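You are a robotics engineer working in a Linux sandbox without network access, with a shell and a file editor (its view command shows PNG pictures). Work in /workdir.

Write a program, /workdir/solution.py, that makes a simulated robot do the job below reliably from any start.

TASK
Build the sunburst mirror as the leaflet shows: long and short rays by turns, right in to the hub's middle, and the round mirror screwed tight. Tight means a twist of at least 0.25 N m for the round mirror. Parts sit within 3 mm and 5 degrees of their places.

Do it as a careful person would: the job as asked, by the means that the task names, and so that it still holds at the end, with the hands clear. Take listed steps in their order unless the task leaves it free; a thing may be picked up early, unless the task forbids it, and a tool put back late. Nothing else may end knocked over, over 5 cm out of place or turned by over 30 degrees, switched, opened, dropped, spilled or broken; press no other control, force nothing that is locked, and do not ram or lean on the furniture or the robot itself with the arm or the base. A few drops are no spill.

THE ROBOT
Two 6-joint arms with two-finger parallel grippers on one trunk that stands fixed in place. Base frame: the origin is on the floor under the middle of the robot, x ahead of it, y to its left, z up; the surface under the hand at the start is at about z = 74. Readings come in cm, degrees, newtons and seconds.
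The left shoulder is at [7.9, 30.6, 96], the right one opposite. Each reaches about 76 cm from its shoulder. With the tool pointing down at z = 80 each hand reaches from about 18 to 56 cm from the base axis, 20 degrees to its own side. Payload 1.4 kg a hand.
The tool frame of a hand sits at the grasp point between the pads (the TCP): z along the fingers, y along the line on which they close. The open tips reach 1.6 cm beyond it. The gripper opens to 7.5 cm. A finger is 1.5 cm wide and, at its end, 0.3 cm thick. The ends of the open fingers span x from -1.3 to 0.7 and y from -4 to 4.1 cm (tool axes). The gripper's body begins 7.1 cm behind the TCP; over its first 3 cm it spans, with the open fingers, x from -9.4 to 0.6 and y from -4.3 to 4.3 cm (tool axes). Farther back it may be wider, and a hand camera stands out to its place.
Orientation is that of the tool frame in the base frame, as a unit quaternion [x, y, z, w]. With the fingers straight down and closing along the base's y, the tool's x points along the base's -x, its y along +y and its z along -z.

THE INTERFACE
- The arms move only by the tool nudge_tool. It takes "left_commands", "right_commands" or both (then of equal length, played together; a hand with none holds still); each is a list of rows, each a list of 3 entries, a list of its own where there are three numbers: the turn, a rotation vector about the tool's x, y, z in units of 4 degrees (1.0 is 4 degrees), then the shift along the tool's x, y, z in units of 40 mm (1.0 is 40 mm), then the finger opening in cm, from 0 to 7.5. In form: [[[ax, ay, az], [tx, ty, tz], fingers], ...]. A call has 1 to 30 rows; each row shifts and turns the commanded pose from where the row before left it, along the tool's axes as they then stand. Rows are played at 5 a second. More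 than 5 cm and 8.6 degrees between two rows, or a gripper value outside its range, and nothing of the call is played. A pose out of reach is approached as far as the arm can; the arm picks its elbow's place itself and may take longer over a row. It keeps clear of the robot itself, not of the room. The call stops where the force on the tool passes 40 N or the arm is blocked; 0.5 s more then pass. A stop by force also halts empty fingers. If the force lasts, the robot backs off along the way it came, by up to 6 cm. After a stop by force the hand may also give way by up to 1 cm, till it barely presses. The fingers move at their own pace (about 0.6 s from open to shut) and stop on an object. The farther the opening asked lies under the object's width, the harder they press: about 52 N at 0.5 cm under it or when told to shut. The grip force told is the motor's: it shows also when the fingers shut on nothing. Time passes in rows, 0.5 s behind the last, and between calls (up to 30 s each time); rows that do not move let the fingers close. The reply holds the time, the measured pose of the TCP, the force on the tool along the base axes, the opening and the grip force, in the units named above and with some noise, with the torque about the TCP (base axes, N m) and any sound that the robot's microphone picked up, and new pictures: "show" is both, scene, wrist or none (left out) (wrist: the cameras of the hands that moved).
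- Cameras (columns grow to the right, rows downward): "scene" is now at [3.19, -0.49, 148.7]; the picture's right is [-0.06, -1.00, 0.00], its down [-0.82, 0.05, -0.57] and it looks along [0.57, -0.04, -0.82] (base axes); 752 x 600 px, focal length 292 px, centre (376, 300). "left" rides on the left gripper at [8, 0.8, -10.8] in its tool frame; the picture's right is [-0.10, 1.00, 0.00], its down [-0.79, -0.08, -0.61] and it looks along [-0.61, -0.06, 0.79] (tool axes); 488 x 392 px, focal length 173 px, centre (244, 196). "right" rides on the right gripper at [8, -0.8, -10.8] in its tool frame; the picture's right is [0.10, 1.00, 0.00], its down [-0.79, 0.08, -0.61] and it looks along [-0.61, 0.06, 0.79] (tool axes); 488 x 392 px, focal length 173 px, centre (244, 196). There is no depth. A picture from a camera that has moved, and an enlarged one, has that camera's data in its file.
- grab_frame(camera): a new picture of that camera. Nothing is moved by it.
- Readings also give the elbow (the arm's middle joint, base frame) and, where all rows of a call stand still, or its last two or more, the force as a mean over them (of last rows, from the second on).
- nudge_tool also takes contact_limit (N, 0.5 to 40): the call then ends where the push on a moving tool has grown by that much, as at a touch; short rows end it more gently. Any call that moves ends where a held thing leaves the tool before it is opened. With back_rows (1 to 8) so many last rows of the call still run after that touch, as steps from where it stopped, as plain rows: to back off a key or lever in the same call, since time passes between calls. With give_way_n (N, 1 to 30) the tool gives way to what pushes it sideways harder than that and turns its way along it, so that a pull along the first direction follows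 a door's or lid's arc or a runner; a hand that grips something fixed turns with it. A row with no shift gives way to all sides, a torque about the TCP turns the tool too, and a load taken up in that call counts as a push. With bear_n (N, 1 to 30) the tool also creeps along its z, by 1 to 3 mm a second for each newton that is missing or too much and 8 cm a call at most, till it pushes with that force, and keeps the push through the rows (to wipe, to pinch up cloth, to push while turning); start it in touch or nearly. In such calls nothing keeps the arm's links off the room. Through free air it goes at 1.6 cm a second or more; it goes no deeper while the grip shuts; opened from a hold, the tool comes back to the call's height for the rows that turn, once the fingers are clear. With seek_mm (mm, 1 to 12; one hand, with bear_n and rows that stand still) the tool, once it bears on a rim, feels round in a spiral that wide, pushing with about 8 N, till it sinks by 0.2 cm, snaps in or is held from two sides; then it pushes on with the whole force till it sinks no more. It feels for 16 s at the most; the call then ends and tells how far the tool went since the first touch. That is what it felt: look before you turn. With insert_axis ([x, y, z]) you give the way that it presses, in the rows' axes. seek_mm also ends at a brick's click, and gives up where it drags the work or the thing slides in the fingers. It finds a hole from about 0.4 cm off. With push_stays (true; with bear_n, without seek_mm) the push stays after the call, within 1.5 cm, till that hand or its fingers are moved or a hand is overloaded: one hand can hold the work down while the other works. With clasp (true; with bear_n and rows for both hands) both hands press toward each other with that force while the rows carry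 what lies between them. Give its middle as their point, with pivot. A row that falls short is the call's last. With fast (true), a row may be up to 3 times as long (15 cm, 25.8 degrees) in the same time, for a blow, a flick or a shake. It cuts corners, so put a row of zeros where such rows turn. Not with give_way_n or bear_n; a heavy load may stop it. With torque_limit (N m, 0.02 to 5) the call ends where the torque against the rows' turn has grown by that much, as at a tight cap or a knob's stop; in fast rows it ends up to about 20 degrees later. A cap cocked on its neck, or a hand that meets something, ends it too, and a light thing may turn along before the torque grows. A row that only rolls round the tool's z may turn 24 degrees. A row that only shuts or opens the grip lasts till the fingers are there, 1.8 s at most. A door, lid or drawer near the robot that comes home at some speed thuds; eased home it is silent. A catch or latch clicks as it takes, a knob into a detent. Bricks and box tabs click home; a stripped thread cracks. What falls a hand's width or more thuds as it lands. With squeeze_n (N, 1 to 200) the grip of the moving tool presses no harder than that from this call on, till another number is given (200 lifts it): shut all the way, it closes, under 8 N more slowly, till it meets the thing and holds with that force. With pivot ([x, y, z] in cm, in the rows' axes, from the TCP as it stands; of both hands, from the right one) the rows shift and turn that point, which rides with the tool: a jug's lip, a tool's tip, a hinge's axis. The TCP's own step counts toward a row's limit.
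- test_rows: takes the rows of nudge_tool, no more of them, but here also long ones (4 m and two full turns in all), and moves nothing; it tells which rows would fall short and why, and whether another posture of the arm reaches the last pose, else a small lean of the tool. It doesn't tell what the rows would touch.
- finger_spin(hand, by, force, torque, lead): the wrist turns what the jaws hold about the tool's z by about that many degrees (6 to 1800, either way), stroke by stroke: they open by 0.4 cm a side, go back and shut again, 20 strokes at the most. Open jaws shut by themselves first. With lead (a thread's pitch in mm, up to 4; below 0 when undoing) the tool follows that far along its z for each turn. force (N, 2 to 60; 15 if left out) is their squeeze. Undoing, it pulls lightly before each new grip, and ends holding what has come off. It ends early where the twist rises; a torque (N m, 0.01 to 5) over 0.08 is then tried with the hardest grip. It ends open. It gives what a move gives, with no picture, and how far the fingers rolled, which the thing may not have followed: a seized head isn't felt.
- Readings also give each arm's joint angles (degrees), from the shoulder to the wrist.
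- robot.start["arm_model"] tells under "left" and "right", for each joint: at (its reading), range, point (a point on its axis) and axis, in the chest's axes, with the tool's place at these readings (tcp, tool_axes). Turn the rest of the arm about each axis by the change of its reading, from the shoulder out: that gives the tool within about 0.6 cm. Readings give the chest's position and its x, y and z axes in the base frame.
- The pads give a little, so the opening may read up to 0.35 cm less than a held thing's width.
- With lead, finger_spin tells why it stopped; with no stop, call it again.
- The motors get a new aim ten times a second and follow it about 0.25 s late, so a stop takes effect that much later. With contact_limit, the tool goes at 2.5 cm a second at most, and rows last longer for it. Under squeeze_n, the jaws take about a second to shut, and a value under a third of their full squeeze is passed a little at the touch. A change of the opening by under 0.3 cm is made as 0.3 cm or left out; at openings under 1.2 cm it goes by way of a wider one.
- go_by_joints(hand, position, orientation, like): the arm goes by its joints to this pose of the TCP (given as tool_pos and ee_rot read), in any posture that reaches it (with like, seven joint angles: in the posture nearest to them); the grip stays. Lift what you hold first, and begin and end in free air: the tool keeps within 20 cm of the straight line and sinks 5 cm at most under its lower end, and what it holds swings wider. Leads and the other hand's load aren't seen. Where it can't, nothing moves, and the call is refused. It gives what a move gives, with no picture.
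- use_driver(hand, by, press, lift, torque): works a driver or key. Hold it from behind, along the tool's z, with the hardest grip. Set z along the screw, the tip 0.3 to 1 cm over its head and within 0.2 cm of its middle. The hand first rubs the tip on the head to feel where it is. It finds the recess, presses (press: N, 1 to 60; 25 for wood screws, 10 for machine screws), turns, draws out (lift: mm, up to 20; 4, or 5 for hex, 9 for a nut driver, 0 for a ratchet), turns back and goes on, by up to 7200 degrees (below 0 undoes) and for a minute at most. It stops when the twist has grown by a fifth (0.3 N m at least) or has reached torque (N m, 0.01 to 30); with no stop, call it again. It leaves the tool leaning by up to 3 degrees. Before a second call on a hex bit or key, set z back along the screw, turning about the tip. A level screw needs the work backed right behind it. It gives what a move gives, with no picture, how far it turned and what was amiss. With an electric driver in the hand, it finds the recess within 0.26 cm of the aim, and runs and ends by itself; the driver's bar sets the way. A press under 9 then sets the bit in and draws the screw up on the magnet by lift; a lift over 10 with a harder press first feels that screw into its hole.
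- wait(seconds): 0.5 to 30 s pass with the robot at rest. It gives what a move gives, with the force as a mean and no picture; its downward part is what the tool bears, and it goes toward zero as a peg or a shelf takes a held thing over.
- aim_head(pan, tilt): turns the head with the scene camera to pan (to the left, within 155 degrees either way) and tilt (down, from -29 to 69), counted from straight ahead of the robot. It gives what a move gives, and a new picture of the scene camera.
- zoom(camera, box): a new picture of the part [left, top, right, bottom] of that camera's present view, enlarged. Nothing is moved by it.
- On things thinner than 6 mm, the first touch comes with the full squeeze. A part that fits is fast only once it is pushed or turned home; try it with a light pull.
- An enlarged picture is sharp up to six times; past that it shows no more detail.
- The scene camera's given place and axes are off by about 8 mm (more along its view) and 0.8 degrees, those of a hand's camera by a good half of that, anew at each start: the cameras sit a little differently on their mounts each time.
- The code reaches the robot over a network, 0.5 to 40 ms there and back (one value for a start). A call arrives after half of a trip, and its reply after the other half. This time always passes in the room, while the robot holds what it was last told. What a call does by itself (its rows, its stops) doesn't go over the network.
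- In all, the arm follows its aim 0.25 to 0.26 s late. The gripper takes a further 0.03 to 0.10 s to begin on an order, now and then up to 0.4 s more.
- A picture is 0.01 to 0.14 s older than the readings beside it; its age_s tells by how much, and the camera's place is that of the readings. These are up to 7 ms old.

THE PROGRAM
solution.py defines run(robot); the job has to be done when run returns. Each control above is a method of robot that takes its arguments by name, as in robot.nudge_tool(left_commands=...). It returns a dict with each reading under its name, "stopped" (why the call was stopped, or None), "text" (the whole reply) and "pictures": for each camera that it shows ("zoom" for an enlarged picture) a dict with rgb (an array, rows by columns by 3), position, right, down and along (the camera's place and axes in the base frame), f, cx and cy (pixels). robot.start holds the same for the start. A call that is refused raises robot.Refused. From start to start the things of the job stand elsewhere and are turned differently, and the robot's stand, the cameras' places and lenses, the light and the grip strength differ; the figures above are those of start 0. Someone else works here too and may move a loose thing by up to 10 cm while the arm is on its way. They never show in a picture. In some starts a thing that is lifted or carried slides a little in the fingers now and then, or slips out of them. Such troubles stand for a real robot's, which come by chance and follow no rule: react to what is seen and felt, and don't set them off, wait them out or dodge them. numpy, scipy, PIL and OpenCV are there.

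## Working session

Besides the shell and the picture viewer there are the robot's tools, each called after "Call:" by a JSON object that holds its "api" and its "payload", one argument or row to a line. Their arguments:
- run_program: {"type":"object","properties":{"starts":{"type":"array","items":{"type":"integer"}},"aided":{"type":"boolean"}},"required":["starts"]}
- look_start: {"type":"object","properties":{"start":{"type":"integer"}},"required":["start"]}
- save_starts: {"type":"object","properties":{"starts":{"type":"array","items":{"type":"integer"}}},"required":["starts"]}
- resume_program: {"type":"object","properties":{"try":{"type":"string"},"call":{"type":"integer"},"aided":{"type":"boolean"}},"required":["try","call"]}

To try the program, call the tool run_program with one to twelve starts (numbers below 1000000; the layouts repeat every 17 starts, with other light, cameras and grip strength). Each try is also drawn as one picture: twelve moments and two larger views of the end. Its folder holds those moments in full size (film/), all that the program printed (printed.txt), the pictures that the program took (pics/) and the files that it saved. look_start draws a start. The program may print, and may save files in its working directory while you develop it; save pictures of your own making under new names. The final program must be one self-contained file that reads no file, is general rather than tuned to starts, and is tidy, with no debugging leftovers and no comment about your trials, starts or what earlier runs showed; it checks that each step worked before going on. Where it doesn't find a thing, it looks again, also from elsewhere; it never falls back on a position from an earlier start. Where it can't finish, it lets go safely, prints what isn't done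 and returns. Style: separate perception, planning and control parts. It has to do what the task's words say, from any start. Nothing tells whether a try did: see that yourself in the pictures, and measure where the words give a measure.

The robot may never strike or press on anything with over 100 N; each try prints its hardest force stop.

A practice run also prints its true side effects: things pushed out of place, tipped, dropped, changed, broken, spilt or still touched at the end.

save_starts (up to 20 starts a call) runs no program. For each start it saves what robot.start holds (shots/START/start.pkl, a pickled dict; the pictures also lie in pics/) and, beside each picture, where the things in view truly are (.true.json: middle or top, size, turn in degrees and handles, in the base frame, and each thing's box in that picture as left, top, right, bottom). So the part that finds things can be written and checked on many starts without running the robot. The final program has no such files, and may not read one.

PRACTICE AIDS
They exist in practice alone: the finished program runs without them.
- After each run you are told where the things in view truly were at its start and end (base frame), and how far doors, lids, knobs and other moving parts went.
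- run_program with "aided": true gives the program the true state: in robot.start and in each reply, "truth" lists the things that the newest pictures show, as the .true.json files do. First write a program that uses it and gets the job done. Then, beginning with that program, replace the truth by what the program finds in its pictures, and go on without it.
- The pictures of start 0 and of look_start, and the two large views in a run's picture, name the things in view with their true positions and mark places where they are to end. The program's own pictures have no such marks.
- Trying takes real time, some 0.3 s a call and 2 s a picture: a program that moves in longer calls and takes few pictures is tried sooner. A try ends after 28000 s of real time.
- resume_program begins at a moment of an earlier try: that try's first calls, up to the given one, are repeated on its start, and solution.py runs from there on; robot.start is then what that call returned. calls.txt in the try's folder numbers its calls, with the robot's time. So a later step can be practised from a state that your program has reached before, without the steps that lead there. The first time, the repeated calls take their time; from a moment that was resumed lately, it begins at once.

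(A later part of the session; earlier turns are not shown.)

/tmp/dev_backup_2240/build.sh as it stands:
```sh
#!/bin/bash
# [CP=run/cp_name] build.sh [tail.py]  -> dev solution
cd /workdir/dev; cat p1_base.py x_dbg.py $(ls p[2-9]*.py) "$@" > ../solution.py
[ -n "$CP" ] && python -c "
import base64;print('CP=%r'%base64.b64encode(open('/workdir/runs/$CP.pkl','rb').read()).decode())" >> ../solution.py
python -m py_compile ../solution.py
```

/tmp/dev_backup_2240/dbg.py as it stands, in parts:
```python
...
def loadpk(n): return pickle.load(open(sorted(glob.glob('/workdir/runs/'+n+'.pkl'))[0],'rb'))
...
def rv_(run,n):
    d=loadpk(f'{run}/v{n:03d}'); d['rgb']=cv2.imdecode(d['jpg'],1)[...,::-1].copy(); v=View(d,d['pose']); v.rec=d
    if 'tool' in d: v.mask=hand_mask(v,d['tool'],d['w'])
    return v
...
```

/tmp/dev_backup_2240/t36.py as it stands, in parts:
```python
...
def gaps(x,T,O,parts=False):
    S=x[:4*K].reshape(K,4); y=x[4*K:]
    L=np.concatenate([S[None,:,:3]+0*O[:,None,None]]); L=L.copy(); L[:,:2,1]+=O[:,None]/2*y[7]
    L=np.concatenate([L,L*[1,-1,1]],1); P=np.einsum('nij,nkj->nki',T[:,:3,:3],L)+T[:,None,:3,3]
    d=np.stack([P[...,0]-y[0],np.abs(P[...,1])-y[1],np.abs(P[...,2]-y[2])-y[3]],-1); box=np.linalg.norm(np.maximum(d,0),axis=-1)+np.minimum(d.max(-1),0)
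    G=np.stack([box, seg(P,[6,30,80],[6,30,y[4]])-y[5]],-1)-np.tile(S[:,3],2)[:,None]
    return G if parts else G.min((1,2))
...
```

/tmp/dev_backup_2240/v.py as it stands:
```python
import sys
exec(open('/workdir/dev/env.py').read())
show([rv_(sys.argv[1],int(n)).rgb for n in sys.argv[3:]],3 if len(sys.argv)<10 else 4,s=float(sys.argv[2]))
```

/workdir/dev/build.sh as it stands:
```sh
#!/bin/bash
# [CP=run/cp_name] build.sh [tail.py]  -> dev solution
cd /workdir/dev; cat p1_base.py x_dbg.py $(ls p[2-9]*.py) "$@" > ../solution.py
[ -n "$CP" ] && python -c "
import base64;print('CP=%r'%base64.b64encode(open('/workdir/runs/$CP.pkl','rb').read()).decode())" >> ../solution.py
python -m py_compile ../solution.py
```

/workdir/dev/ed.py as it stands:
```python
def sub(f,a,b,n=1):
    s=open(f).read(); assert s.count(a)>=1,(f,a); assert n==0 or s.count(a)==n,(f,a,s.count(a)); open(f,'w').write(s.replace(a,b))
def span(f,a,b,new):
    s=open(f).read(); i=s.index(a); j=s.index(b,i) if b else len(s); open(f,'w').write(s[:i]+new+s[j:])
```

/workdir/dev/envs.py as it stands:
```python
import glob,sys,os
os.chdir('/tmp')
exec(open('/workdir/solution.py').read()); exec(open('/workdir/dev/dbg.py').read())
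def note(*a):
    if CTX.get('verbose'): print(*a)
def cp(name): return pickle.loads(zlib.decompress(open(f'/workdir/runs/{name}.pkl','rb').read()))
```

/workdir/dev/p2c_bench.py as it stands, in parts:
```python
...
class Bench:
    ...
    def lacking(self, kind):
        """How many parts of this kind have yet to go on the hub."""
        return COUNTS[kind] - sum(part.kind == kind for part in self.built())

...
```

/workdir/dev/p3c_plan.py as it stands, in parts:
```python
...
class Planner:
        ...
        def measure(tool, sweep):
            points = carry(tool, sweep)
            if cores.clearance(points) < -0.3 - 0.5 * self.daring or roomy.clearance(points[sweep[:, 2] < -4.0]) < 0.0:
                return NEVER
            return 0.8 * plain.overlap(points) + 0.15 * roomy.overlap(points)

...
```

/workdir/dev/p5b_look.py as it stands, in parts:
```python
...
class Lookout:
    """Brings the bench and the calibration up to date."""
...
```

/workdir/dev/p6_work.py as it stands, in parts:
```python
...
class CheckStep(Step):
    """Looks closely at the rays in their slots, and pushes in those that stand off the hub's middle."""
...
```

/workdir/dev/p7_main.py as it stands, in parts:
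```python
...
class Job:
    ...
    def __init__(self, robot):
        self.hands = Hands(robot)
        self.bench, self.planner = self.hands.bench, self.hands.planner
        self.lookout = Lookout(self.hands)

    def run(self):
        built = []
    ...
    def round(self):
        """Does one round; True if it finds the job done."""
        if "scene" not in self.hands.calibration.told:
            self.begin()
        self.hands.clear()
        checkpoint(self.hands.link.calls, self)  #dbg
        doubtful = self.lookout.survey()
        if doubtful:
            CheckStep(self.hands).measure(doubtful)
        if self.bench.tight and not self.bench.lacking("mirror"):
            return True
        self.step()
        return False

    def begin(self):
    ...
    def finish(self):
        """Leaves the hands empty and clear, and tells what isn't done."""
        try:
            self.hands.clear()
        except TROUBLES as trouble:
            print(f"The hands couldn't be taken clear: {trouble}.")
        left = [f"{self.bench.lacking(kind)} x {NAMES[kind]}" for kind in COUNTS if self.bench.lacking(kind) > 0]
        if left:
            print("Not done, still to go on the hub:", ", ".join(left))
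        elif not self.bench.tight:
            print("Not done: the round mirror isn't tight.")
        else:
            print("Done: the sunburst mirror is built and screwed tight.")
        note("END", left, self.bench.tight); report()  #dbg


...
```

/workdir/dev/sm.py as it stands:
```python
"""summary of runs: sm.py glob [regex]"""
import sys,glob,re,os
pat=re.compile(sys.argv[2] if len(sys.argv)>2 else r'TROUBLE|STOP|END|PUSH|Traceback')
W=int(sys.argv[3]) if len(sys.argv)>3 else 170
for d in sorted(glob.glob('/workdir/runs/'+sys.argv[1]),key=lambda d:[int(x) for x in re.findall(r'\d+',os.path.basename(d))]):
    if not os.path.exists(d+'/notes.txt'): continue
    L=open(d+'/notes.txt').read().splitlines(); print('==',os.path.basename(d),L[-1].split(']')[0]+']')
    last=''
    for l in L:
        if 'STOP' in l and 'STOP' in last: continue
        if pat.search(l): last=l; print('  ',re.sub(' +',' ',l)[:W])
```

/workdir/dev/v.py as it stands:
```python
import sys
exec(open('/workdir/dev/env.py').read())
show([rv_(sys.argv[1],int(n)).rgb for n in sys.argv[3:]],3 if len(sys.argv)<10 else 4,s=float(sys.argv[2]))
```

```bash
cd /workdir/dev && cat > e71.py <<'E'
from ed import *
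sub('p7_main.py','''not self.bench.lacking("mirror"):
            return True
''','''not self.bench.lacking("mirror"):
            self.gaps = CheckStep(self.hands).measure(self.bench.filled)
            note("FINAL", np.array([self.gaps[slot] for slot in sorted(self.gaps)]))  #dbg
            return True
''')
sub('p7_main.py','''        self.lookout = Lookout(self.hands)
''','''        self.lookout = Lookout(self.hands)
        self.gaps = {}
''')
sub('p7_main.py','''        else:
            print("Done''','''        elif max(self.gaps.values(), default=0.0) > 0.3:
            print(f"Not done: a ray stands {10 * max(self.gaps.values()):.0f} mm off the hub's middle.")
        else:
            print("Done''')
E
python e71.py; ./build.sh; for d in ../runs/040_start{0,1,3,5} ../runs/039_start{11,15}; do echo $d; grep -E "stroke|   see \[" $d/notes.txt | tail -4 | cut -c1-250; done
```

```text
../runs/040_start0
[648 1068s v178]   stroke [0.03 0.06 0.09 0.06 0.08 0.08 0.06 0.11 0.07 0.08 0.04 0.06] [-2.2, 0.7, 8.3] [-0.07 -0.05  0.21  0.23 -0.17 -0.71]
[652 1076s v179]    see [ 0.06  0.01  2.4  -0.39 -0.05] 0.99 hub [ 36.39  -2.92  73.87   0.39   0.05 -11.22] 0.94
[671 1100s v179]   stroke [0.03 0.08 0.04 0.09 0.09 0.12 0.13 0.26 0.3  0.35 0.4  0.45 0.46 0.48 0.58] [-2.8, 1.4, 16.6] [ 0.02 -0.13  0.32  0.16 -0.05 -3.46]
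[674 1102s v180]    see [-0.04 -0.04  2.32  0.15 -0.22] 0.98 hub [ 36.42  -3.09  73.88  -0.15   0.22 -11.99] 0.98
../runs/040_start1
[705 1150s v181]   stroke [0.09 0.05 0.09 0.07 0.03 0.1  0.1  0.07 0.1  0.05 0.07 0.08] [-1.2, 1.5, 7.0] [ 0.24  0.01  0.22  0.09 -0.09 -0.48]
[709 1158s v182]    see [ 0.02 -0.01  2.4  -0.31  0.05] 0.99 hub [37.05  3.31 73.83  0.31 -0.05  8.87] 0.98
[730 1185s v182]   stroke [0.06 0.07 0.09 0.09 0.07 0.1  0.2  0.27 0.3  0.34 0.39 0.35 0.5  0.49 0.55] [-3.2, 0.5, 15.1] [ 0.15 -0.02  0.3   0.02  0.07 -3.02]
[733 1187s v183]    see [-0.02  0.09  2.58  0.29  0.11] 0.87 hub [37.29  3.3  73.81 -0.29 -0.11  8.3 ] 0.98
../runs/040_start3
[701 1222s v190]   stroke [0.06 0.07 0.08 0.09 0.09 0.06 0.05 0.05 0.05 0.06 0.06 0.1 ] [-3.5, 3.1, 7.4] [ 0.19 -0.04  0.21  0.24  0.4  -0.19]
[705 1230s v191]    see [ 0.04 -0.03  2.41 -0.18 -0.13] 0.98 hub [36.81  7.74 73.85  0.18  0.13  3.93] 0.98
[725 1256s v191]   stroke [0.05 0.09 0.08 0.06 0.08 0.12 0.18 0.25 0.29 0.32 0.34 0.41 0.48 0.49 0.53 0.61] [-2.5, 0.6, 15.0] [ 0.21 -0.08  0.3  -0.3   0.54 -3.44]
[728 1258s v192]    see [-0.01  0.07  2.58  0.14 -0.15] 0.86 hub [36.86  7.65 73.84 -0.14  0.15  2.71] 0.96
../runs/040_start5
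[737 1230s v185]   stroke [0.05 0.06 0.08 0.04 0.08 0.1  0.08 0.06 0.08 0.09 0.1  0.04] [-1.5, 2.6, 7.7] [ 0.11  0.01  0.2  -0.08  0.26 -0.63]
[741 1237s v186]    see [ 0.05 -0.    2.4  -0.35 -0.04] 0.98 hub [38.07 -0.1  73.81  0.35  0.04 -0.17] 0.96
[759 1261s v186]   stroke [0.09 0.06 0.03 0.08 0.09 0.08 0.16 0.28 0.32 0.37 0.36 0.38 0.44 0.47 0.55] [-1.6, 0.9, 14.9] [-0.09 -0.16  0.49 -0.2  -0.15 -2.92]
[762 1262s v187]    see [-0.02  0.06  2.55  0.13 -0.19] 0.85 hub [38.12 -0.27 73.82 -0.13  0.19 -0.86] 0.96
../runs/039_start11
[761 1242s v189]   stroke [0.07 0.08 0.04 0.08 0.08 0.08 0.1  0.09 0.09 0.04 0.09 0.06] [-0.7, 2.0, 8.8] [ 0.04 -0.03  0.1  -0.02  0.17 -0.58]
[765 1250s v190]    see [ 0.04  0.01  2.35 -0.42 -0.12] 1.00 hub [36.42  6.58 73.96  0.42  0.12  8.67] 0.97
[782 1272s v190]   stroke [0.01 0.08 0.07 0.06 0.05 0.12 0.17 0.27 0.28 0.31 0.36 0.41 0.47 0.51 0.58] [-2.2, 0.0, 16.4] [ 0.04 -0.05  0.16 -0.09  0.24 -3.02]
[785 1274s v191]    see [0.01 0.07 2.59 0.35 0.23] 0.85 hub [36.6   6.52 73.85 -0.35 -0.23  8.23] 0.96
../runs/039_start15
[676 1064s v178]   stroke [0.07 0.11 0.07 0.06 0.07 0.07 0.1  0.04 0.03 0.04 0.05 0.06] [0.0, 0.6, 8.1] [ 0.16  0.01  0.17  0.11  0.23 -0.89]
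[680 1072s v179]    see [ 0.08  0.04  2.3  -0.49  0.12] 0.97 hub [36.78  0.55 73.95  0.49 -0.12 -0.05] 0.94
[698 1096s v179]   stroke [0.09 0.04 0.04 0.07 0.09 0.11 0.19 0.3  0.34 0.36 0.41 0.41 0.5  0.5  0.56] [-2.4, 1.5, 16.1] [-0.   -0.1   0.22  0.01  0.21 -3.34]
[701 1097s v180]    see [-0.    0.08  2.65  0.37  0.09] 0.78 hub [36.9   0.5  73.86 -0.37 -0.09 -0.47] 0.92
```

Call:
{"api": "run_program", "payload": {
  "starts": [19,32,30,33,27,28],
  "aided": true
}}

```text
start 19: the program ran to its end; ended at 1253 s after 734 calls; force stops 0; side effects: none; picture: runs/041_start19/film.png
truly, at the start (base frame, cm): slotted hub middle [32.3, -6.3, 75.6], turned 31.0 degrees; long ray middle [21.3, 29.0, 75.8], turned -85.0 degrees; short ray middle [20.8, -26.7, 76.0], turned -92.0 degrees; long ray middle [25.9, 25.1, 76.0], turned 95.0 degrees; short ray middle [25.1, -26.9, 76.0], turned -92.0 degrees; long ray middle [30.2, 25.4, 76.0], turned 95.0 degrees; short ray middle [29.5, -27.0, 76.0], turned -92.0 degrees; long ray middle [34.6, 25.8, 76.0], turned 95.0 degrees; short ray middle [33.8, -27.2, 76.0], turned -92.0 degrees; long ray middle [38.9, 26.2, 76.0], turned 95.0 degrees; short ray middle [38.2, -27.3, 76.0], turned -92.0 degrees; long ray middle [43.2, 26.6, 76.0], turned 95.0 degrees; short ray middle [42.5, -27.5, 76.0], turned -92.0 degrees; long ray middle [54.0, 26.5, 74.9], turned 87.0 degrees; short ray middle [59.8, -28.7, 75.0], turned 48.0 degrees; pearl rimmed plate middle [33.9, -41.9, 75.5], turned -2.0 degrees
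truly, at the end (base frame, cm): slotted hub middle [37.7, -2.8, 75.6], turned 30.0 degrees; long ray middle [46.2, 2.3, 75.2], turned 31.0 degrees; long ray middle [27.8, -3.3, 75.2], turned -178.0 degrees; short ray middle [30.1, 0.3, 75.2], turned 158.0 degrees; long ray middle [32.1, -10.9, 75.2], turned -124.0 degrees; short ray middle [45.8, -2.2, 75.2], turned 4.0 degrees; long ray middle [30.9, 4.6, 75.2], turned 132.0 degrees; short ray middle [43.2, -8.8, 75.2], turned -48.0 degrees; long ray middle [39.2, 7.1, 75.2], turned 81.0 degrees; short ray middle [35.2, 5.1, 75.2], turned 107.0 degrees; long ray middle [46.9, -6.4, 75.2], turned -21.0 degrees; short ray middle [30.6, -6.8, 75.2], turned -150.0 degrees; long ray middle [40.5, -12.5, 75.2], turned -74.0 degrees; short ray middle [42.3, 4.0, 75.2], turned 56.0 degrees; pearl rimmed plate middle [33.9, -41.9, 75.5], turned -2.0 degrees; round mirror middle [31.0, 37.4, 75.6], turned -85.0 degrees
Looking again: the fingers missed a long ray.
Looking again: out of reach.
Looking again: the fingers missed a short ray.
Looking again: a short ray lies where it can't be taken.
Looking again: the fingers missed a short ray.
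Looking again: a short ray isn't seen.
Looking again: a short ray isn't seen.
Looking again: a short ray isn't seen.
Looking again: a short ray isn't seen.
Looking again: a short ray isn't seen.
Looking again: a short ray isn't seen.
Not done, still to go on the hub: 1 x short ray, 1 x pearl plate, 1 x round mirror

start 32: the program ran to its end; ended at 1208 s after 738 calls; force stops 0; side effects: none; picture: runs/041_start32/film.png
truly, at the start (base frame, cm): slotted hub middle [36.0, 3.5, 75.6], turned -155.0 degrees; long ray middle [19.9, 31.6, 75.6], turned 110.0 degrees; short ray middle [22.3, -26.4, 76.0], turned -90.0 degrees; long ray middle [26.6, 25.4, 76.0], turned 90.0 degrees; short ray middle [26.6, -26.4, 76.0], turned -90.0 degrees; long ray middle [31.0, 25.4, 76.0], turned 90.0 degrees; short ray middle [31.0, -26.4, 76.0], turned -90.0 degrees; long ray middle [35.3, 25.4, 76.0], turned 90.0 degrees; short ray middle [35.3, -26.4, 76.0], turned -90.0 degrees; long ray middle [39.7, 25.4, 76.0], turned 90.0 degrees; short ray middle [39.7, -26.4, 76.0], turned -90.0 degrees; long ray middle [44.0, 25.4, 76.0], turned 90.0 degrees; short ray middle [44.0, -26.4, 76.0], turned -90.0 degrees; long ray middle [58.4, 35.1, 74.9], turned -66.0 degrees; short ray middle [62.7, -28.8, 75.0], turned 42.0 degrees; pearl rimmed plate middle [32.8, -40.8, 75.5], turned -90.0 degrees
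truly, at the end (base frame, cm): slotted hub middle [37.1, 0.8, 75.7], turned -158.0 degrees; long ray middle [27.2, 1.3, 75.2], turned 178.0 degrees; short ray middle [29.6, -2.4, 75.2], turned -156.0 degrees; long ray middle [31.3, 8.8, 75.2], turned 126.0 degrees; short ray middle [34.8, -7.1, 75.2], turned -106.0 degrees; long ray middle [30.6, -6.6, 75.2], turned -130.0 degrees; short ray middle [41.9, -5.9, 75.2], turned -53.0 degrees; long ray middle [46.2, 4.6, 75.2], turned 23.0 degrees; short ray middle [35.7, 8.9, 75.2], turned 101.0 degrees; long ray middle [45.8, -3.9, 75.2], turned -27.0 degrees; short ray middle [45.3, 0.4, 75.2], turned -2.0 degrees; long ray middle [39.8, 10.3, 75.2], turned 75.0 degrees; short ray middle [29.9, 4.8, 75.2], turned 151.0 degrees; long ray middle [38.9, -8.9, 75.2], turned -79.0 degrees; short ray middle [42.5, 7.0, 75.2], turned 50.0 degrees; pearl rimmed plate middle [37.0, 0.8, 76.5], turned -24.0 degrees
Looking again: stopped in row 11 (right hand): the held thing left the tool; the commanded pose is now the measured one.
Done: the sunburst mirror is built and screwed tight.

start 30: the program ran to its end; ended at 1617 s after 1136 calls; force stops 0; side effects: none; picture: runs/041_start30/film.png
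truly, at the start (base frame, cm): slotted hub middle [47.8, 5.0, 75.6], turned -114.0 degrees; long ray middle [37.8, 33.2, 76.0], turned 89.0 degrees; short ray middle [33.8, -15.8, 75.0], turned -111.0 degrees; long ray middle [42.1, 33.1, 76.0], turned 89.0 degrees; short ray middle [42.7, -21.7, 76.0], turned -89.0 degrees; long ray middle [46.5, 33.0, 76.0], turned 89.0 degrees; short ray middle [47.0, -21.6, 76.0], turned -89.0 degrees; long ray middle [50.8, 33.0, 76.0], turned 89.0 degrees; short ray middle [51.4, -21.6, 76.0], turned -89.0 degrees; long ray middle [55.2, 32.9, 76.0], turned 89.0 degrees; short ray middle [55.7, -21.5, 76.0], turned -89.0 degrees; long ray middle [59.5, 32.8, 76.0], turned 89.0 degrees; short ray middle [60.1, -32.0, 75.8], turned 135.0 degrees; long ray middle [63.9, 32.8, 76.0], turned 89.0 degrees; short ray middle [64.4, -21.4, 76.0], turned -89.0 degrees; pearl rimmed plate middle [45.3, -36.8, 75.5], turned -151.0 degrees
truly, at the end (base frame, cm): slotted hub middle [44.9, 2.1, 75.7], turned -113.0 degrees; long ray middle [45.6, -7.8, 75.2], turned -85.0 degrees; short ray middle [51.1, 7.7, 75.2], turned 43.0 degrees; long ray middle [35.1, 3.6, 75.2], turned 172.0 degrees; short ray middle [37.0, -0.2, 75.2], turned -163.0 degrees; long ray middle [48.7, 11.4, 75.2], turned 69.0 degrees; short ray middle [38.2, 6.8, 75.2], turned 146.0 degrees; long ray middle [37.6, -4.6, 75.2], turned -137.0 degrees; short ray middle [41.8, -5.5, 75.2], turned -111.0 degrees; long ray middle [40.0, 10.7, 75.2], turned 120.0 degrees; short ray middle [48.9, -5.1, 75.2], turned -59.0 degrees; long ray middle [53.1, -3.6, 75.2], turned -34.0 degrees; short ray middle [53.0, 0.8, 75.2], turned -8.0 degrees; long ray middle [54.5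, 5.0, 75.2], turned 18.0 degrees; short ray middle [44.4, 10.3, 75.2], turned 94.0 degrees; pearl rimmed plate middle [44.9, 2.2, 76.5], turned -71.0 degrees
Looking again: the hub was moved.
Looking again: the hub or the held ray isn't seen.
Looking again: a ray won't go into its slot.
Done: the sunburst mirror is built and screwed tight.

start 33: the program ran to its end; ended at 1343 s after 816 calls; force stops 0; side effects: none; picture: runs/041_start33/film.png
truly, at the start (base frame, cm): slotted hub middle [39.6, 12.4, 75.6], turned 101.0 degrees; long ray middle [27.3, 35.4, 76.0], turned 90.0 degrees; short ray middle [26.7, -12.5, 76.0], turned 107.0 degrees; long ray middle [31.6, 35.4, 76.0], turned 90.0 degrees; short ray middle [31.6, -16.4, 76.0], turned -90.0 degrees; long ray middle [36.0, 35.4, 76.0], turned 90.0 degrees; short ray middle [32.7, -6.3, 75.0], turned 69.0 degrees; long ray middle [40.3, 35.4, 76.0], turned 90.0 degrees; short ray middle [40.3, -16.4, 76.0], turned -90.0 degrees; long ray middle [44.7, 35.4, 76.0], turned 90.0 degrees; short ray middle [44.7, -16.4, 76.0], turned -90.0 degrees; long ray middle [49.0, 35.4, 76.0], turned 90.0 degrees; short ray middle [49.0, -16.4, 76.0], turned -90.0 degrees; long ray middle [64.7, 38.3, 74.9], turned -129.0 degrees; short ray middle [53.4, -16.4, 76.0], turned -90.0 degrees; pearl rimmed plate middle [32.2, -31.5, 75.5], turned 45.0 degrees
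truly, at the end (base frame, cm): slotted hub middle [36.1, 6.6, 75.7], turned 101.0 degrees; long ray middle [44.9, 2.2, 75.2], turned -26.0 degrees; short ray middle [41.4, 13.0, 75.2], turned 51.0 degrees; long ray middle [26.3, 6.9, 75.2], turned 179.0 degrees; short ray middle [44.3, 6.5, 75.2], turned 0.0 degrees; long ray middle [38.1, -3.0, 75.2], turned -78.0 degrees; short ray middle [34.5, 14.7, 75.2], turned 103.0 degrees; long ray middle [38.5, 16.3, 75.2], turned 77.0 degrees; short ray middle [28.8, 10.4, 75.2], turned 154.0 degrees; long ray middle [29.8, -1.0, 75.2], turned -129.0 degrees; short ray middle [34.1, -1.3, 75.2], turned -103.0 degrees; long ray middle [45.1, 10.8, 75.2], turned 26.0 degrees; short ray middle [28.7, 3.3, 75.2], turned -154.0 degrees; long ray middle [30.2, 14.6, 75.2], turned 127.0 degrees; short ray middle [41.1, 0.1, 75.2], turned -52.0 degrees; pearl rimmed plate middle [36.2, 6.6, 76.5], turned 113.0 degrees
Looking again: stopped in row 6 (left hand): the held thing left the tool; the commanded pose is now the measured one.
Done: the sunburst mirror is built and screwed tight.

start 27: the program ran to its end; ended at 1163 s after 741 calls; force stops 0; side effects: none; picture: runs/041_start27/film.png
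truly, at the start (base frame, cm): slotted hub middle [34.6, 9.5, 75.6], turned -177.0 degrees; long ray middle [22.5, 36.3, 76.0], turned 94.0 degrees; short ray middle [21.0, -6.3, 75.0], turned 31.0 degrees; long ray middle [26.9, 36.5, 76.0], turned 94.0 degrees; short ray middle [26.2, -17.2, 76.0], turned -89.0 degrees; long ray middle [31.2, 36.8, 76.0], turned 94.0 degrees; short ray middle [30.6, -17.1, 76.0], turned -89.0 degrees; long ray middle [35.6, 37.1, 76.0], turned 94.0 degrees; short ray middle [34.9, -17.0, 76.0], turned -89.0 degrees; long ray middle [39.9, 37.4, 76.0], turned 94.0 degrees; short ray middle [39.3, -16.9, 76.0], turned -89.0 degrees; long ray middle [44.3, 37.6, 76.0], turned 94.0 degrees; short ray middle [43.6, -16.8, 76.0], turned -89.0 degrees; long ray middle [48.6, 37.9, 76.0], turned 94.0 degrees; short ray middle [48.0, -16.7, 76.0], turned -89.0 degrees; pearl rimmed plate middle [39.0, -30.5, 75.5], turned 94.0 degrees
truly, at the end (base frame, cm): slotted hub middle [35.2, 6.0, 75.7], turned 179.0 degrees; long ray middle [44.2, 1.7, 75.2], turned -25.0 degrees; short ray middle [33.4, 14.1, 75.2], turned 104.0 degrees; long ray middle [25.4, 5.9, 75.2], turned -179.0 degrees; short ray middle [43.5, 6.0, 75.2], turned 1.0 degrees; long ray middle [44.1, 10.3, 75.2], turned 27.0 degrees; short ray middle [40.4, 12.5, 75.2], turned 53.0 degrees; long ray middle [29.1, 13.7, 75.2], turned 129.0 degrees; short ray middle [27.9, 2.4, 75.2], turned -153.0 degrees; long ray middle [29.1, -1.8, 75.2], turned -127.0 degrees; short ray middle [33.4, -2.0, 75.2], turned -102.0 degrees; long ray middle [37.4, 15.8, 75.2], turned 78.0 degrees; short ray middle [40.3, -0.4, 75.2], turned -50.0 degrees; long ray middle [37.5, -3.6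, 75.2], turned -76.0 degrees; short ray middle [27.9, 9.5, 75.2], turned 155.0 degrees; pearl rimmed plate middle [35.2, 5.9, 76.5], turned 120.0 degrees
Done: the sunburst mirror is built and screwed tight.

start 28: the program ran to its end; ended at 1161 s after 736 calls; force stops 0; side effects: none; picture: runs/041_start28/film.png
truly, at the start (base frame, cm): slotted hub middle [30.2, 5.9, 75.6], turned -41.0 degrees; long ray middle [22.2, 36.4, 76.0], turned 87.0 degrees; short ray middle [23.2, -16.2, 76.0], turned -91.0 degrees; long ray middle [26.6, 36.2, 76.0], turned 87.0 degrees; short ray middle [27.5, -16.3, 76.0], turned -91.0 degrees; long ray middle [30.9, 36.0, 76.0], turned 87.0 degrees; short ray middle [31.9, -16.4, 76.0], turned -91.0 degrees; long ray middle [35.3, 35.8, 76.0], turned 87.0 degrees; short ray middle [36.2, -16.5, 76.0], turned -91.0 degrees; long ray middle [39.6, 35.6, 76.0], turned 87.0 degrees; short ray middle [40.6, -16.6, 76.0], turned -91.0 degrees; long ray middle [44.0, 35.4, 76.0], turned 87.0 degrees; short ray middle [44.9, -16.7, 76.0], turned -91.0 degrees; long ray middle [48.3, 35.2, 76.0], turned 87.0 degrees; short ray middle [49.3, -16.7, 76.0], turned -91.0 degrees; pearl rimmed plate middle [30.0, -31.7, 75.5], turned -28.0 degrees
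truly, at the end (base frame, cm): slotted hub middle [35.8, 6.4, 75.7], turned -44.0 degrees; long ray middle [36.6, 16.3, 75.2], turned 86.0 degrees; short ray middle [35.1, -1.8, 75.2], turned -94.0 degrees; long ray middle [30.8, -2.1, 75.2], turned -119.0 degrees; short ray middle [43.9, 7.5, 75.2], turned 9.0 degrees; long ray middle [45.2, 3.4, 75.2], turned -16.0 degrees; short ray middle [40.0, 13.6, 75.2], turned 61.0 degrees; long ray middle [39.3, -2.8, 75.2], turned -68.0 degrees; short ray middle [29.0, 1.8, 75.2], turned -145.0 degrees; long ray middle [44.0, 12.0, 75.2], turned 35.0 degrees; short ray middle [28.0, 8.9, 75.2], turned 163.0 degrees; long ray middle [26.0, 5.0, 75.2], turned -171.0 degrees; short ray middle [41.8, 0.7, 75.2], turned -42.0 degrees; long ray middle [28.6, 13.2, 75.2], turned 137.0 degrees; short ray middle [32.9, 14.0, 75.2], turned 112.0 degrees; pearl rimmed plate middle [35.7, 6.3, 76.5], turned 32.0 degrees
Done: the sunburst mirror is built and screwed tight.
```

```bash
cd /workdir/dev; for d in ../runs/041_*; do echo $d; tail -1 $d/notes.txt | cut -c1-250; done; python sm.py '041_*' 'TROUBLE|FINAL|STOP' 200 | head -60; grep -nE "^\[[0-9]+ [0-9]+s v[0-9]+\] (long|short) |  see|width|TROUBLE|STOP|lay" ../runs/041_start19/notes.txt | grep -B4 -E "TROUBLE|STOP" | cut -c1-230 | head -50
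```

```text
../runs/041_start19
[734 1253s v236] TRUE hub [37.7, -2.8, 75.6] 30.00 gaps 31:0.01 -177:0.01 158:0.01 -125:-0.05 4:-0.08 133:0.15 -47:-0.06 81:0.11 108:0.09 -21:-0.02 -151:-0.05 -74:0.20 56:0.01
../runs/041_start27
[741 1162s v169] TRUE hub [35.2, 6.0, 75.7] 179.00 gaps -26:0.07 103:0.10 -179:-0.10 0:0.10 26:-0.02 51:0.12 128:-0.08 -154:-0.06 -128:0.00 -103:0.00 77:0.14 -51:-0.02 -77:-0.03 154:-0.10
../runs/041_start28
[736 1160s v182] TRUE hub [35.8, 6.4, 75.7] -44.00 gaps 85:0.03 -95:0.03 -120:-0.04 8:-0.03 -18:-0.03 60:0.14 -69:-0.06 -146:0.01 34:0.03 162:-0.01 -172:-0.00 -44:0.08 137:0.00 111:-0.07
../runs/041_start30
[1136 1616s v243] TRUE hub [44.9, 2.1, 75.7] -113.00 gaps -86:0.02 42:0.15 171:0.01 -164:0.03 68:0.15 145:-0.02 -137:0.01 -112:0.01 120:-0.00 -61:0.04 -35:0.09 -9:0.00 17:0.13 93:0.02
../runs/041_start32
[738 1207s v172] TRUE hub [37.1, 0.8, 75.7] -158.00 gaps 177:0.01 -157:-0.05 126:-0.02 -106:0.03 -131:-0.05 -54:0.04 23:-0.04 100:0.02 -28:-0.01 -3:0.01 74:-0.02 151:0.04 -79:-0.03 49:0.02
../runs/041_start33
[816 1342s v202] TRUE hub [36.1, 6.6, 75.7] 101.00 gaps -27:-0.06 50:0.11 178:-0.10 -1:0.00 -78:-0.09 101:0.06 76:0.09 153:0.03 -130:-0.03 -104:-0.05 25:0.03 -156:-0.10 126:0.04 -52:0.00
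== 041_start19 [734 1253s v236]
   [206 402s v77] TROUBLE the fingers missed a long ray 
   [282 523s v95] STOP left None [0.6, -0.3, -1.5] [ -7.5 60.74 36.5 83.2 17.53 -96.03] [-40.56 -1.9 -3.84 -12.43 -21.78 107.93] ['left hand out of reach, approached as far as the arm can: row 6 (row 6: 
   [282 523s v95] TROUBLE out of reach 
   [283 524s v95] STOP left None [-0.2, -0.4, -2.0] [ -7.58 56.5 38.21 83.69 17.63 -96.1 ] [ 0.08 0.57 -4.07 3.75 -0.1 0.07] ['left hand out of reach, approached as far as the arm can: row 3 (row 3: join
   [586 954s v158] TROUBLE the fingers missed a short ray 
   [595 962s v163] TROUBLE a short ray lies where it can't be taken 
   [616 991s v170] TROUBLE the fingers missed a short ray 
   [638 1039s v181] TROUBLE a short ray isn't seen 
   [657 1081s v192] TROUBLE a short ray isn't seen 
   [676 1124s v203] TROUBLE a short ray isn't seen 
   [695 1165s v214] TROUBLE a short ray isn't seen 
   [714 1207s v225] TROUBLE a short ray isn't seen 
   [733 1248s v236] TROUBLE a short ray isn't seen 
== 041_start27 [741 1162s v169]
   [741 1162s v169] FINAL [ 0.08 0.06 0.18 0.13 0.09 0. -0.03 0.01 0.02 -0. 0.03 -0.02 0.01 0.06]
== 041_start28 [736 1160s v182]
   [461 757s v136] STOP right None [-0.1, 2.7, 4.2] [ 57.57 81.65 17.49 78.4 13.24 -50.99] [ 0.05 -0.16 -0.47 0.89 -0.33 0.01] ["right hand out of reach, approached as far as the arm can: row 2 (row 2: t
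   [736 1160s v182] FINAL [ 0.02 0.08 0.1 0.01 -0.05 -0.02 -0.04 0.01 0.12 -0.01 0.02 -0. 0.09 0.09]
== 041_start30 [1136 1616s v243]
   [29 60s v14] TROUBLE the hub was moved 
   [518 828s v148] TROUBLE the hub or the held ray isn't seen 
   [767 1131s v185] TROUBLE a ray won't go into its slot 
   [1136 1616s v243] FINAL [ 0.02 0.05 0.14 0.08 -0.03 -0.01 0.13 0.02 0. -0.02 -0.02 -0.01 0.01 0.13]
== 041_start32 [738 1207s v172]
   [382 654s v106] STOP right stopped in row 11 (right hand): the held thing left the tool; the commanded pose is now the measured one [-1.7, -1.5, 0.8] [ 34.9 31.25 99.21 46.48 -1.68 -25.08] [ 9.23 34.3
   [382 654s v106] TROUBLE stopped in row 11 (right hand): the held thing left the tool; the commanded pose is now the measured one 
   [738 1207s v172] FINAL [ 0. 0.03 0.03 0.02 0.03 0. -0.01 0.05 0.12 0.01 0.05 -0.02 -0. -0.01]
== 041_start33 [816 1342s v202]
   [636 1080s v178] STOP left stopped in row 6 (left hand): the held thing left the tool; the commanded pose is now the measured one [0.7, 0.6, -0.8] [ 43.85 33.65 105.23 37.38 -9.08 -3.4 ] [ 0.5 -0.94 -
   [636 1080s v178] TROUBLE stopped in row 6 (left hand): the held thing left the tool; the commanded pose is now the measured one 
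   [816 1342s v202] FINAL [ 0.03 0.02 0.04 -0.05 -0.04 -0.02 -0.01 -0.01 -0.11 -0.01 0.04 -0. 0.02 0.02]
159:[181 362s v71]   width 1.09 [ 0.07 -0.05 -0.02  0.18  0.11  0.16] 0.00 3.60 6.50
173:[201 397s v76] long [25.74 19.05 76.  ] ('left', True, 0.0) 0.00 0.00 3.60 1.79
174:[202 397s v77]   see [ 0.16  0.44 -0.03  0.43  0.18 -1.12] 0.98 96 pitch 0.2 true tilt 0 dz -0.05
175:[206 402s v77]   width 0.00 [ 0.09 -0.   -0.06  0.12  0.35  0.08] 0.00 3.60 7.56
176:[206 402s v77] TROUBLE the fingers missed a long ray 
--
219:[249 472s v89]   width 1.09 [ 0.03 -0.04 -0.04  0.14 -0.03  0.27] 0.00 3.60 6.22
233:[270 509s v94] long [52.68 20.64 74.59] ('left', False, 15.0) 7.00 0.00 2.10 4.31
234:[271 509s v95]   see [-0.05 -0.03 -0.17 -0.87  0.2  -1.26] 0.97 101 pitch -3.0 true tilt 3 dz -0.16
235:[280 519s v95]   width 1.09 [ 0.02 -0.02  0.08 -0.27  0.09  0.04] 7.00 2.60 8.46
236:[282 523s v95] STOP left None [0.6, -0.3, -1.5] [ -7.5   60.74  36.5   83.2   17.53 -96.03] [-40.56  -1.9   -3.84 -12.43 -21.78 107.93] ['left hand out of reach, approached as far as the arm can: row 6 (row 6: joint 4 at its e
237:[282 523s v95] TROUBLE out of reach 
238:[283 524s v95] STOP left None [-0.2, -0.4, -2.0] [ -7.58  56.5   38.21  83.69  17.63 -96.1 ] [ 0.08  0.57 -4.07  3.75 -0.1   0.07] ['left hand out of reach, approached as far as the arm can: row 3 (row 3: joint 4 at its end (1
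--
405:[547 900s v151]   width 1.09 [ 0.08 -0.   -0.01 -0.1   0.3   0.18] -7.00 3.60 8.49
420:[573 941s v157] short [ 20.23 -22.39  76.  ] ('right', False, 0.0) -28.00 0.00 2.60 18.56
421:[574 941s v158]   see [ 0.02 -0.87 -0.35 -1.   -0.6   1.59] 0.82 74 pitch -0.6 true tilt 0 dz -0.30
422:[586 954s v158]   width 0.00 [ 0.07 -0.59 -0.46  2.71  0.41 -0.3 ] -35.00 2.10 38.76
423:[586 954s v158] TROUBLE the fingers missed a short ray 
445:[595 962s v163] TROUBLE a short ray lies where it can't be taken 
--
468:[602 976s v169]   see [-0.29 -0.84  0.96 -0.26  8.1   1.06] 0.86 87 pitch -0.2 true tilt 0 dz -0.18
469:[603 978s v169] short [ 18.25 -22.06  75.81] ('right', True, 21.0) -42.00 0.00 2.10 61.81
470:[604 978s v170]   see [-0.02 -0.04  0.13 -0.54  0.15 -0.53] 0.89 91 pitch -0.1 true tilt 0 dz -0.06
471:[616 991s v170]   width 0.00 [-0.04  0.79 -0.07 -1.76 -0.22  0.87] -42.00 2.60 56.66
472:[616 991s v170] TROUBLE the fingers missed a short ray 
500:[638 1039s v181] TROUBLE a short ray isn't seen 
525:[657 1081s v192] TROUBLE a short ray isn't seen 
553:[676 1124s v203] TROUBLE a short ray isn't seen 
578:[695 1165s v214] TROUBLE a short ray isn't seen 
603:[714 1207s v225] TROUBLE a short ray isn't seen 
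628:[733 1248s v236] TROUBLE a short ray isn't seen 
```

```bash
cd /workdir/dev && python v.py 041_start19 1 77 158 169 170; cat > t62.py <<'E'
exec(open('/workdir/dev/envs.py').read())
import re
for n in (77,78,158,159,169,170,171):
    v=rv_('041_start19',n); print(n,[(t['name'][:5],t['centre'],t['yaw'],t['tilt']) for t in v.rec['truth'] if 'ray' in t['name'] and t['centre'][0]<27.5 and abs(t['centre'][1])>15], v.rec.get('q'))
L=loadpk('041_start19/log')
idx=[i for i,l in enumerate(L) if l['tag']=='settle' and abs(l['err'][:3]).max()>0.4]
for i in idx:
    print(i,L[i]['err'])
    for l in L[max(i-11,0):i]:
        if l['tag']=='tap': print('   tap',l['q0'],l['steps'],l['q']-l['q0'])
        if l['tag']=='follow': print('   fol',l['goal'],l['q']-l['goal'])
E
python t62.py | cut -c1-220 | head -60; grep STOP ../runs/041_start28/notes.txt ../runs/041_start19/notes.txt | cut -c1-500
```

```text
77 [('long ', [21.3, 29.0, 75.8], -85.0, 4), ('short', [20.8, -26.7, 76.0], -92.0, 0), ('long ', [25.9, 25.1, 76.0], 95.0, 0), ('short', [25.1, -26.9, 76.0], -92.0, 0)] [-29.43   4.72 141.65  31.13   0.44  54.19]
78 [('long ', [21.3, 29.0, 75.8], -85.0, 4), ('short', [20.8, -26.7, 76.0], -92.0, 0), ('short', [25.1, -26.9, 76.0], -92.0, 0)] None
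158 [('short', [20.8, -26.7, 76.0], -92.0, 0)] [ -5.37  19.04 131.98  55.    -0.37  86.77]
159 [('short', [19.7, -26.7, 76.0], -91.0, 0)] None
169 [('short', [19.7, -26.7, 76.0], -91.0, 0)] [  4.67  17.46 133.58  52.79  16.81 -81.49]
170 [('short', [19.7, -26.7, 76.0], -91.0, 0)] [ -0.77  33.64 120.84  64.39  21.09 -91.22]
171 [('short', [16.9, -26.2, 75.0], -91.0, 90)] None
280 [ 0.11 -0.53 -0.06  0.85  0.34 -0.09]
   fol [ -5.75  20.78 134.26  49.16  -8.51  81.89] [-0.06  0.07 -0.17 -0.35  0.01 -0.11]
   fol [ -6.76  23.76 137.92  42.37  -8.98  80.99] [ 0.27 -0.36  0.37  0.9  -0.02  0.01]
   tap [ -6.49  23.4  138.29  43.26  -8.99  81.  ] [-0.26  0.    0.   -0.7   0.    0.  ] [-0.31  0.   -0.1   0.13  0.28 -0.01]
   tap [ -6.8   23.4  138.2   43.39  -8.72  81.  ] [ 0.    0.    0.   -0.7  -0.23  0.  ] [ 0.05 -0.01  0.   -0.01 -0.02  0.01]
   tap [ -6.75  23.4  138.2   43.38  -8.74  81.01] [ 0.    0.    0.   -0.7  -0.24  0.  ] [ 0.14 -0.01 -0.01  0.01 -0.06  0.  ]
   tap [ -6.61  23.39 138.19  43.39  -8.8   81.01] [-0.14  0.    0.   -0.7  -0.19  0.  ] [-0.2   0.03 -0.01  0.    0.05 -0.02]
   tap [ -6.81  23.42 138.17  43.39  -8.75  80.99] [ 0.   0.   0.  -0.7 -0.2  0. ] [ 0.02 -0.    0.02 -0.09 -0.04 -0.11]
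   tap [ -6.79  23.42 138.2   43.3   -8.78  80.87] [ 0.    0.    0.   -0.7  -0.17  0.22] [-0.08  0.   -0.01 -0.01 -0.02 -0.09]
   tap [ -6.87  23.42 138.19  43.29  -8.8   80.78] [ 0.13  0.    0.   -0.7  -0.18  0.34] [ 0.12 -0.    0.01  0.01  0.04  0.22]
   tap [ -6.75  23.41 138.21  43.31  -8.76  81.01] [ 0.    0.    0.   -0.7  -0.21  0.  ] [-0.07 -0.01 -0.05  0.07 -0.03 -0.02]
485 [-0.04  0.83 -0.06 -1.72 -0.22  0.86]
   fol [ -0.05  33.77 124.39  61.35  22.34 -90.2 ] [ 0.03  0.06  0.21  0.67 -0.1  -0.17]
   fol [  2.1   35.14 128.69  55.01  23.76 -88.46] [-0.23  0.04 -0.16  1.97 -0.15  0.06]
   tap [  1.87  35.19 128.53  56.99  23.61 -88.39] [ 0.29  0.    0.   -0.7   0.11  0.  ] [ 0.38 -0.04 -0.01  0.03 -0.04  0.09]
   tap [  2.25  35.15 128.52  57.01  23.57 -88.3 ] [-0.2   0.13  0.   -0.7   0.21 -0.45] [-0.17 -0.01 -0.01  0.06  0.03 -0.11]
   tap [  2.08  35.14 128.5   57.07  23.6  -88.41] [ 0.    0.15  0.   -0.7   0.16 -0.33] [-0.04 -0.01  0.02  0.02 -0.02 -0.32]
   tap [  2.04  35.13 128.52  57.09  23.58 -88.74] [ 0.    0.14  0.   -0.7   0.21  0.  ] [ 0.2   0.01 -0.01  0.03  0.23  0.06]
   tap [  2.24  35.14 128.51  57.12  23.81 -88.67] [-0.22  0.15  0.   -0.7   0.    0.  ] [ 0.02 -0.    0.01 -0.01  0.02  0.07]
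   tap [  2.26  35.13 128.51  57.11  23.83 -88.6 ] [-0.26  0.15  0.   -0.7   0.    0.  ] [-0.28  0.05  0.01 -0.    0.1  -0.02]
   tap [  1.98  35.18 128.52  57.11  23.93 -88.62] [ 0.12  0.    0.   -0.7  -0.17  0.  ] [ 0.07 -0.01 -0.   -0.02  0.05  0.09]
   tap [  2.05  35.17 128.52  57.09  23.98 -88.53] [ 0.    0.1   0.   -0.7  -0.19  0.  ] [-0.06 -0.    0.02 -0.06  0.01  0.11]
../runs/041_start28/notes.txt:[461 757s v136] STOP right None [-0.1, 2.7, 4.2] [ 57.57  81.65  17.49  78.4   13.24 -50.99] [ 0.05 -0.16 -0.47  0.89 -0.33  0.01] ["right hand out of reach, approached as far as the arm can: row 2 (row 2: the arm can't take that pose from this posture; short by 1.1 cm and 1.0 degrees)"]
../runs/041_start19/notes.txt:[282 523s v95] STOP left None [0.6, -0.3, -1.5] [ -7.5   60.74  36.5   83.2   17.53 -96.03] [-40.56  -1.9   -3.84 -12.43 -21.78 107.93] ['left hand out of reach, approached as far as the arm can: row 6 (row 6: joint 4 at its end (1 is at the shoulder); short by 0.7 cm and 0.0 degrees)']
../runs/041_start19/notes.txt:[283 524s v95] STOP left None [-0.2, -0.4, -2.0] [ -7.58  56.5   38.21  83.69  17.63 -96.1 ] [ 0.08  0.57 -4.07  3.75 -0.1   0.07] ['left hand out of reach, approached as far as the arm can: row 3 (row 3: joint 4 at its end (1 is at the shoulder); short by 1.0 cm and 0.0 degrees)']
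```

View /tmp/a.png

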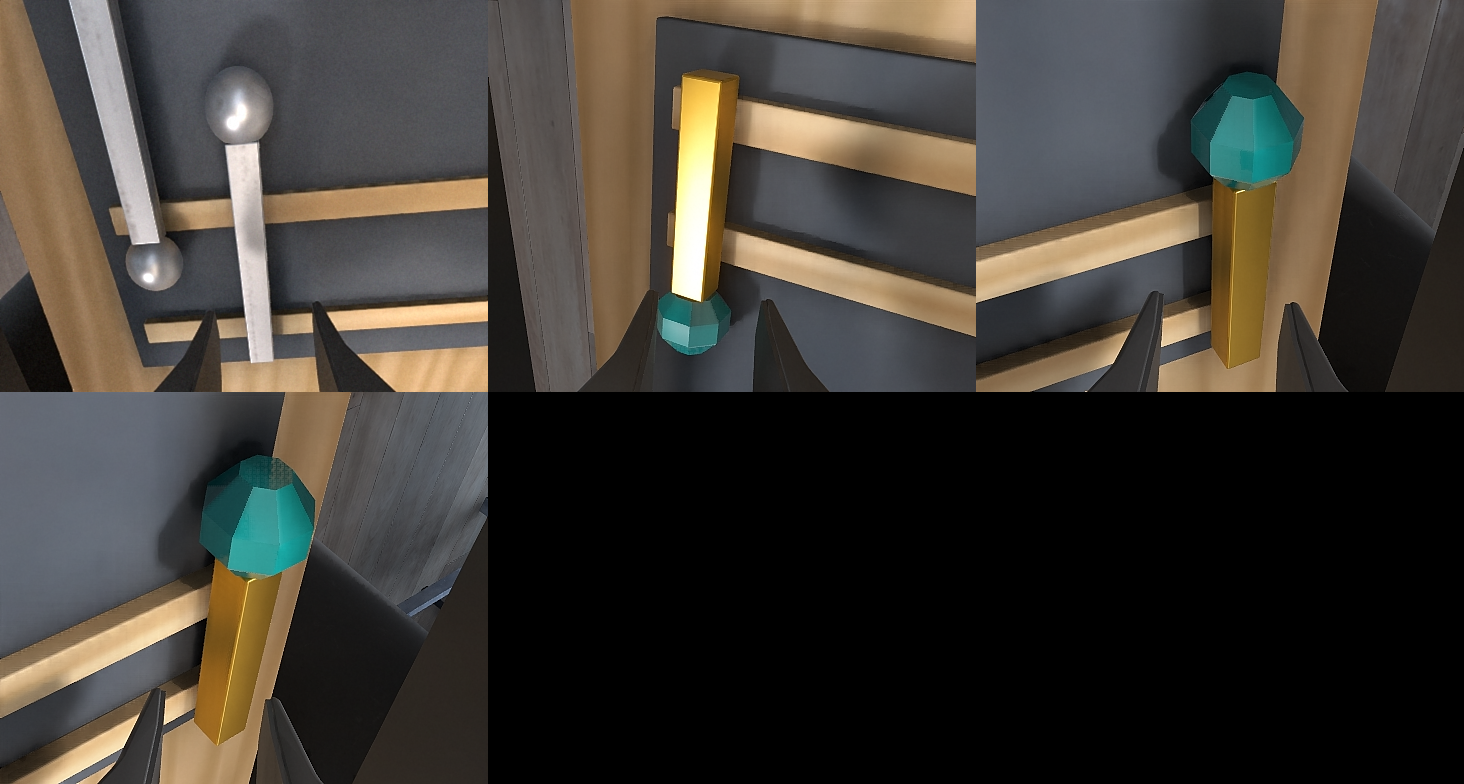

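```bash
cd /workdir/dev && for f in ../runs/0{2,3}*_start{2,19,36,15,32}/notes.txt; do [ -f $f ] && grep -A3 -E "^\[[0-9]+ [0-9]+s v[0-9]+\] (long|short) \[ ?(1[0-9]|2[01])\." $f | grep -E "long|short|see|width|STOP|TROUB" | sed "s|^|$(basename $(dirname $f)) |" | cut -c1-190; done | head -60; ls *.py | tr '\n' ' '
```

```text
036_start2 [303 451s v84] long [20.03 35.23 75.34] ('left', False, 15.0) -21.00 0.00 3.60 8.19 [ 0.48 -1.03 -0.41  1.33  0.18  2.4 ] 0.92 127 pitch -6.4 true tilt 4 dz -0.12
036_start2 [315 464s v84]   width 1.10 [ 0.01 -0.47 -0.18  1.58  0.12 -0.79] -28.00 2.10 21.73
036_start2 [506 734s v133] short [ 20.51 -22.32  75.36] ('right', True, 0.0) -21.00 0.00 2.60 10.97 [-0.31 -1.01  0.05  0.06  0.12  4.51] 0.81 81 pitch -4.7 true tilt 0 dz -0.25
036_start2 [518 748s v133]   width 1.10 [ 0.27  0.25 -0.92 -1.18  0.99  0.35] -28.00 2.60 20.11
039_start15 [231 385s v72] long [21.95 25.53 76.14] ('left', True, -10.0) 21.00 0.00 3.60 14.58
039_start15 [232 385s v73]   see [0.92 0.33 0.18 0.84 0.22 0.84] 0.98 129 pitch 5.1 true tilt 5 dz 0.10
039_start15 [232 385s v73] TROUBLE a long ray can't be taken as planned 
039_start15 [259 423s v98] long [21.69 26.11 76.09] ('left', True, -20.0) 21.00 0.00 3.60 17.59
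039_start15 [260 423s v99]   see [0.39 0.22 0.26 0.71 0.22 0.8 ] 0.98 129 pitch 4.8 true tilt 5 dz 0.20
039_start15 [272 436s v99]   width 1.09 [ 0.19 -0.23 -0.21  0.38  0.45 -0.25] 28.00 3.60 27.95
dbg.py e1.py e10.py e11.py e12.py e13.py e14.py e2.py e3.py e4.py e5.py e6.py e7.py e70.py e71.py e7lib.py e8.py e9.py e9lib.py ed.py env.py envs.py heldset.py hov.py ins.py kf.py kin0.py kin1.py lib0.py meas_hub.py mont.py nn.py p1_base.py p2_fit.py p2b_hand.py p2c_bench.py p2d_track.py p2e_survey.py p3_kin.py p3b_calib.py p3c_plan.py p4_ctl.py p5_job.py p5b_look.py p6_work.py p7_main.py plot.py seat_eval.py seatset.py sm.py t1.py t10.py t11.py t12.py t13.py t14.py t15.py t16.py t17.py t18.py t19.py t2.py t20.py t21.py t22.py t23.py t24.py t25.py t26.py t27.py t28.py t29.py t3.py t30.py t31.py t32.py t33.py t34.py t35.py t36.py t37.py t38.py t39.py t4.py t40.py t41.py t42.py t43.py t44.py t45.py t46.py t47.py t48.py t49.py t5.py t50.py t51.py t52.py t53.py t54.py t55.py t56.py t57.py t6.py t60.py t61.py t62.py t7.py t8.py t9.py tr.py v.py x_ctl0.py x_dbg.py 
```

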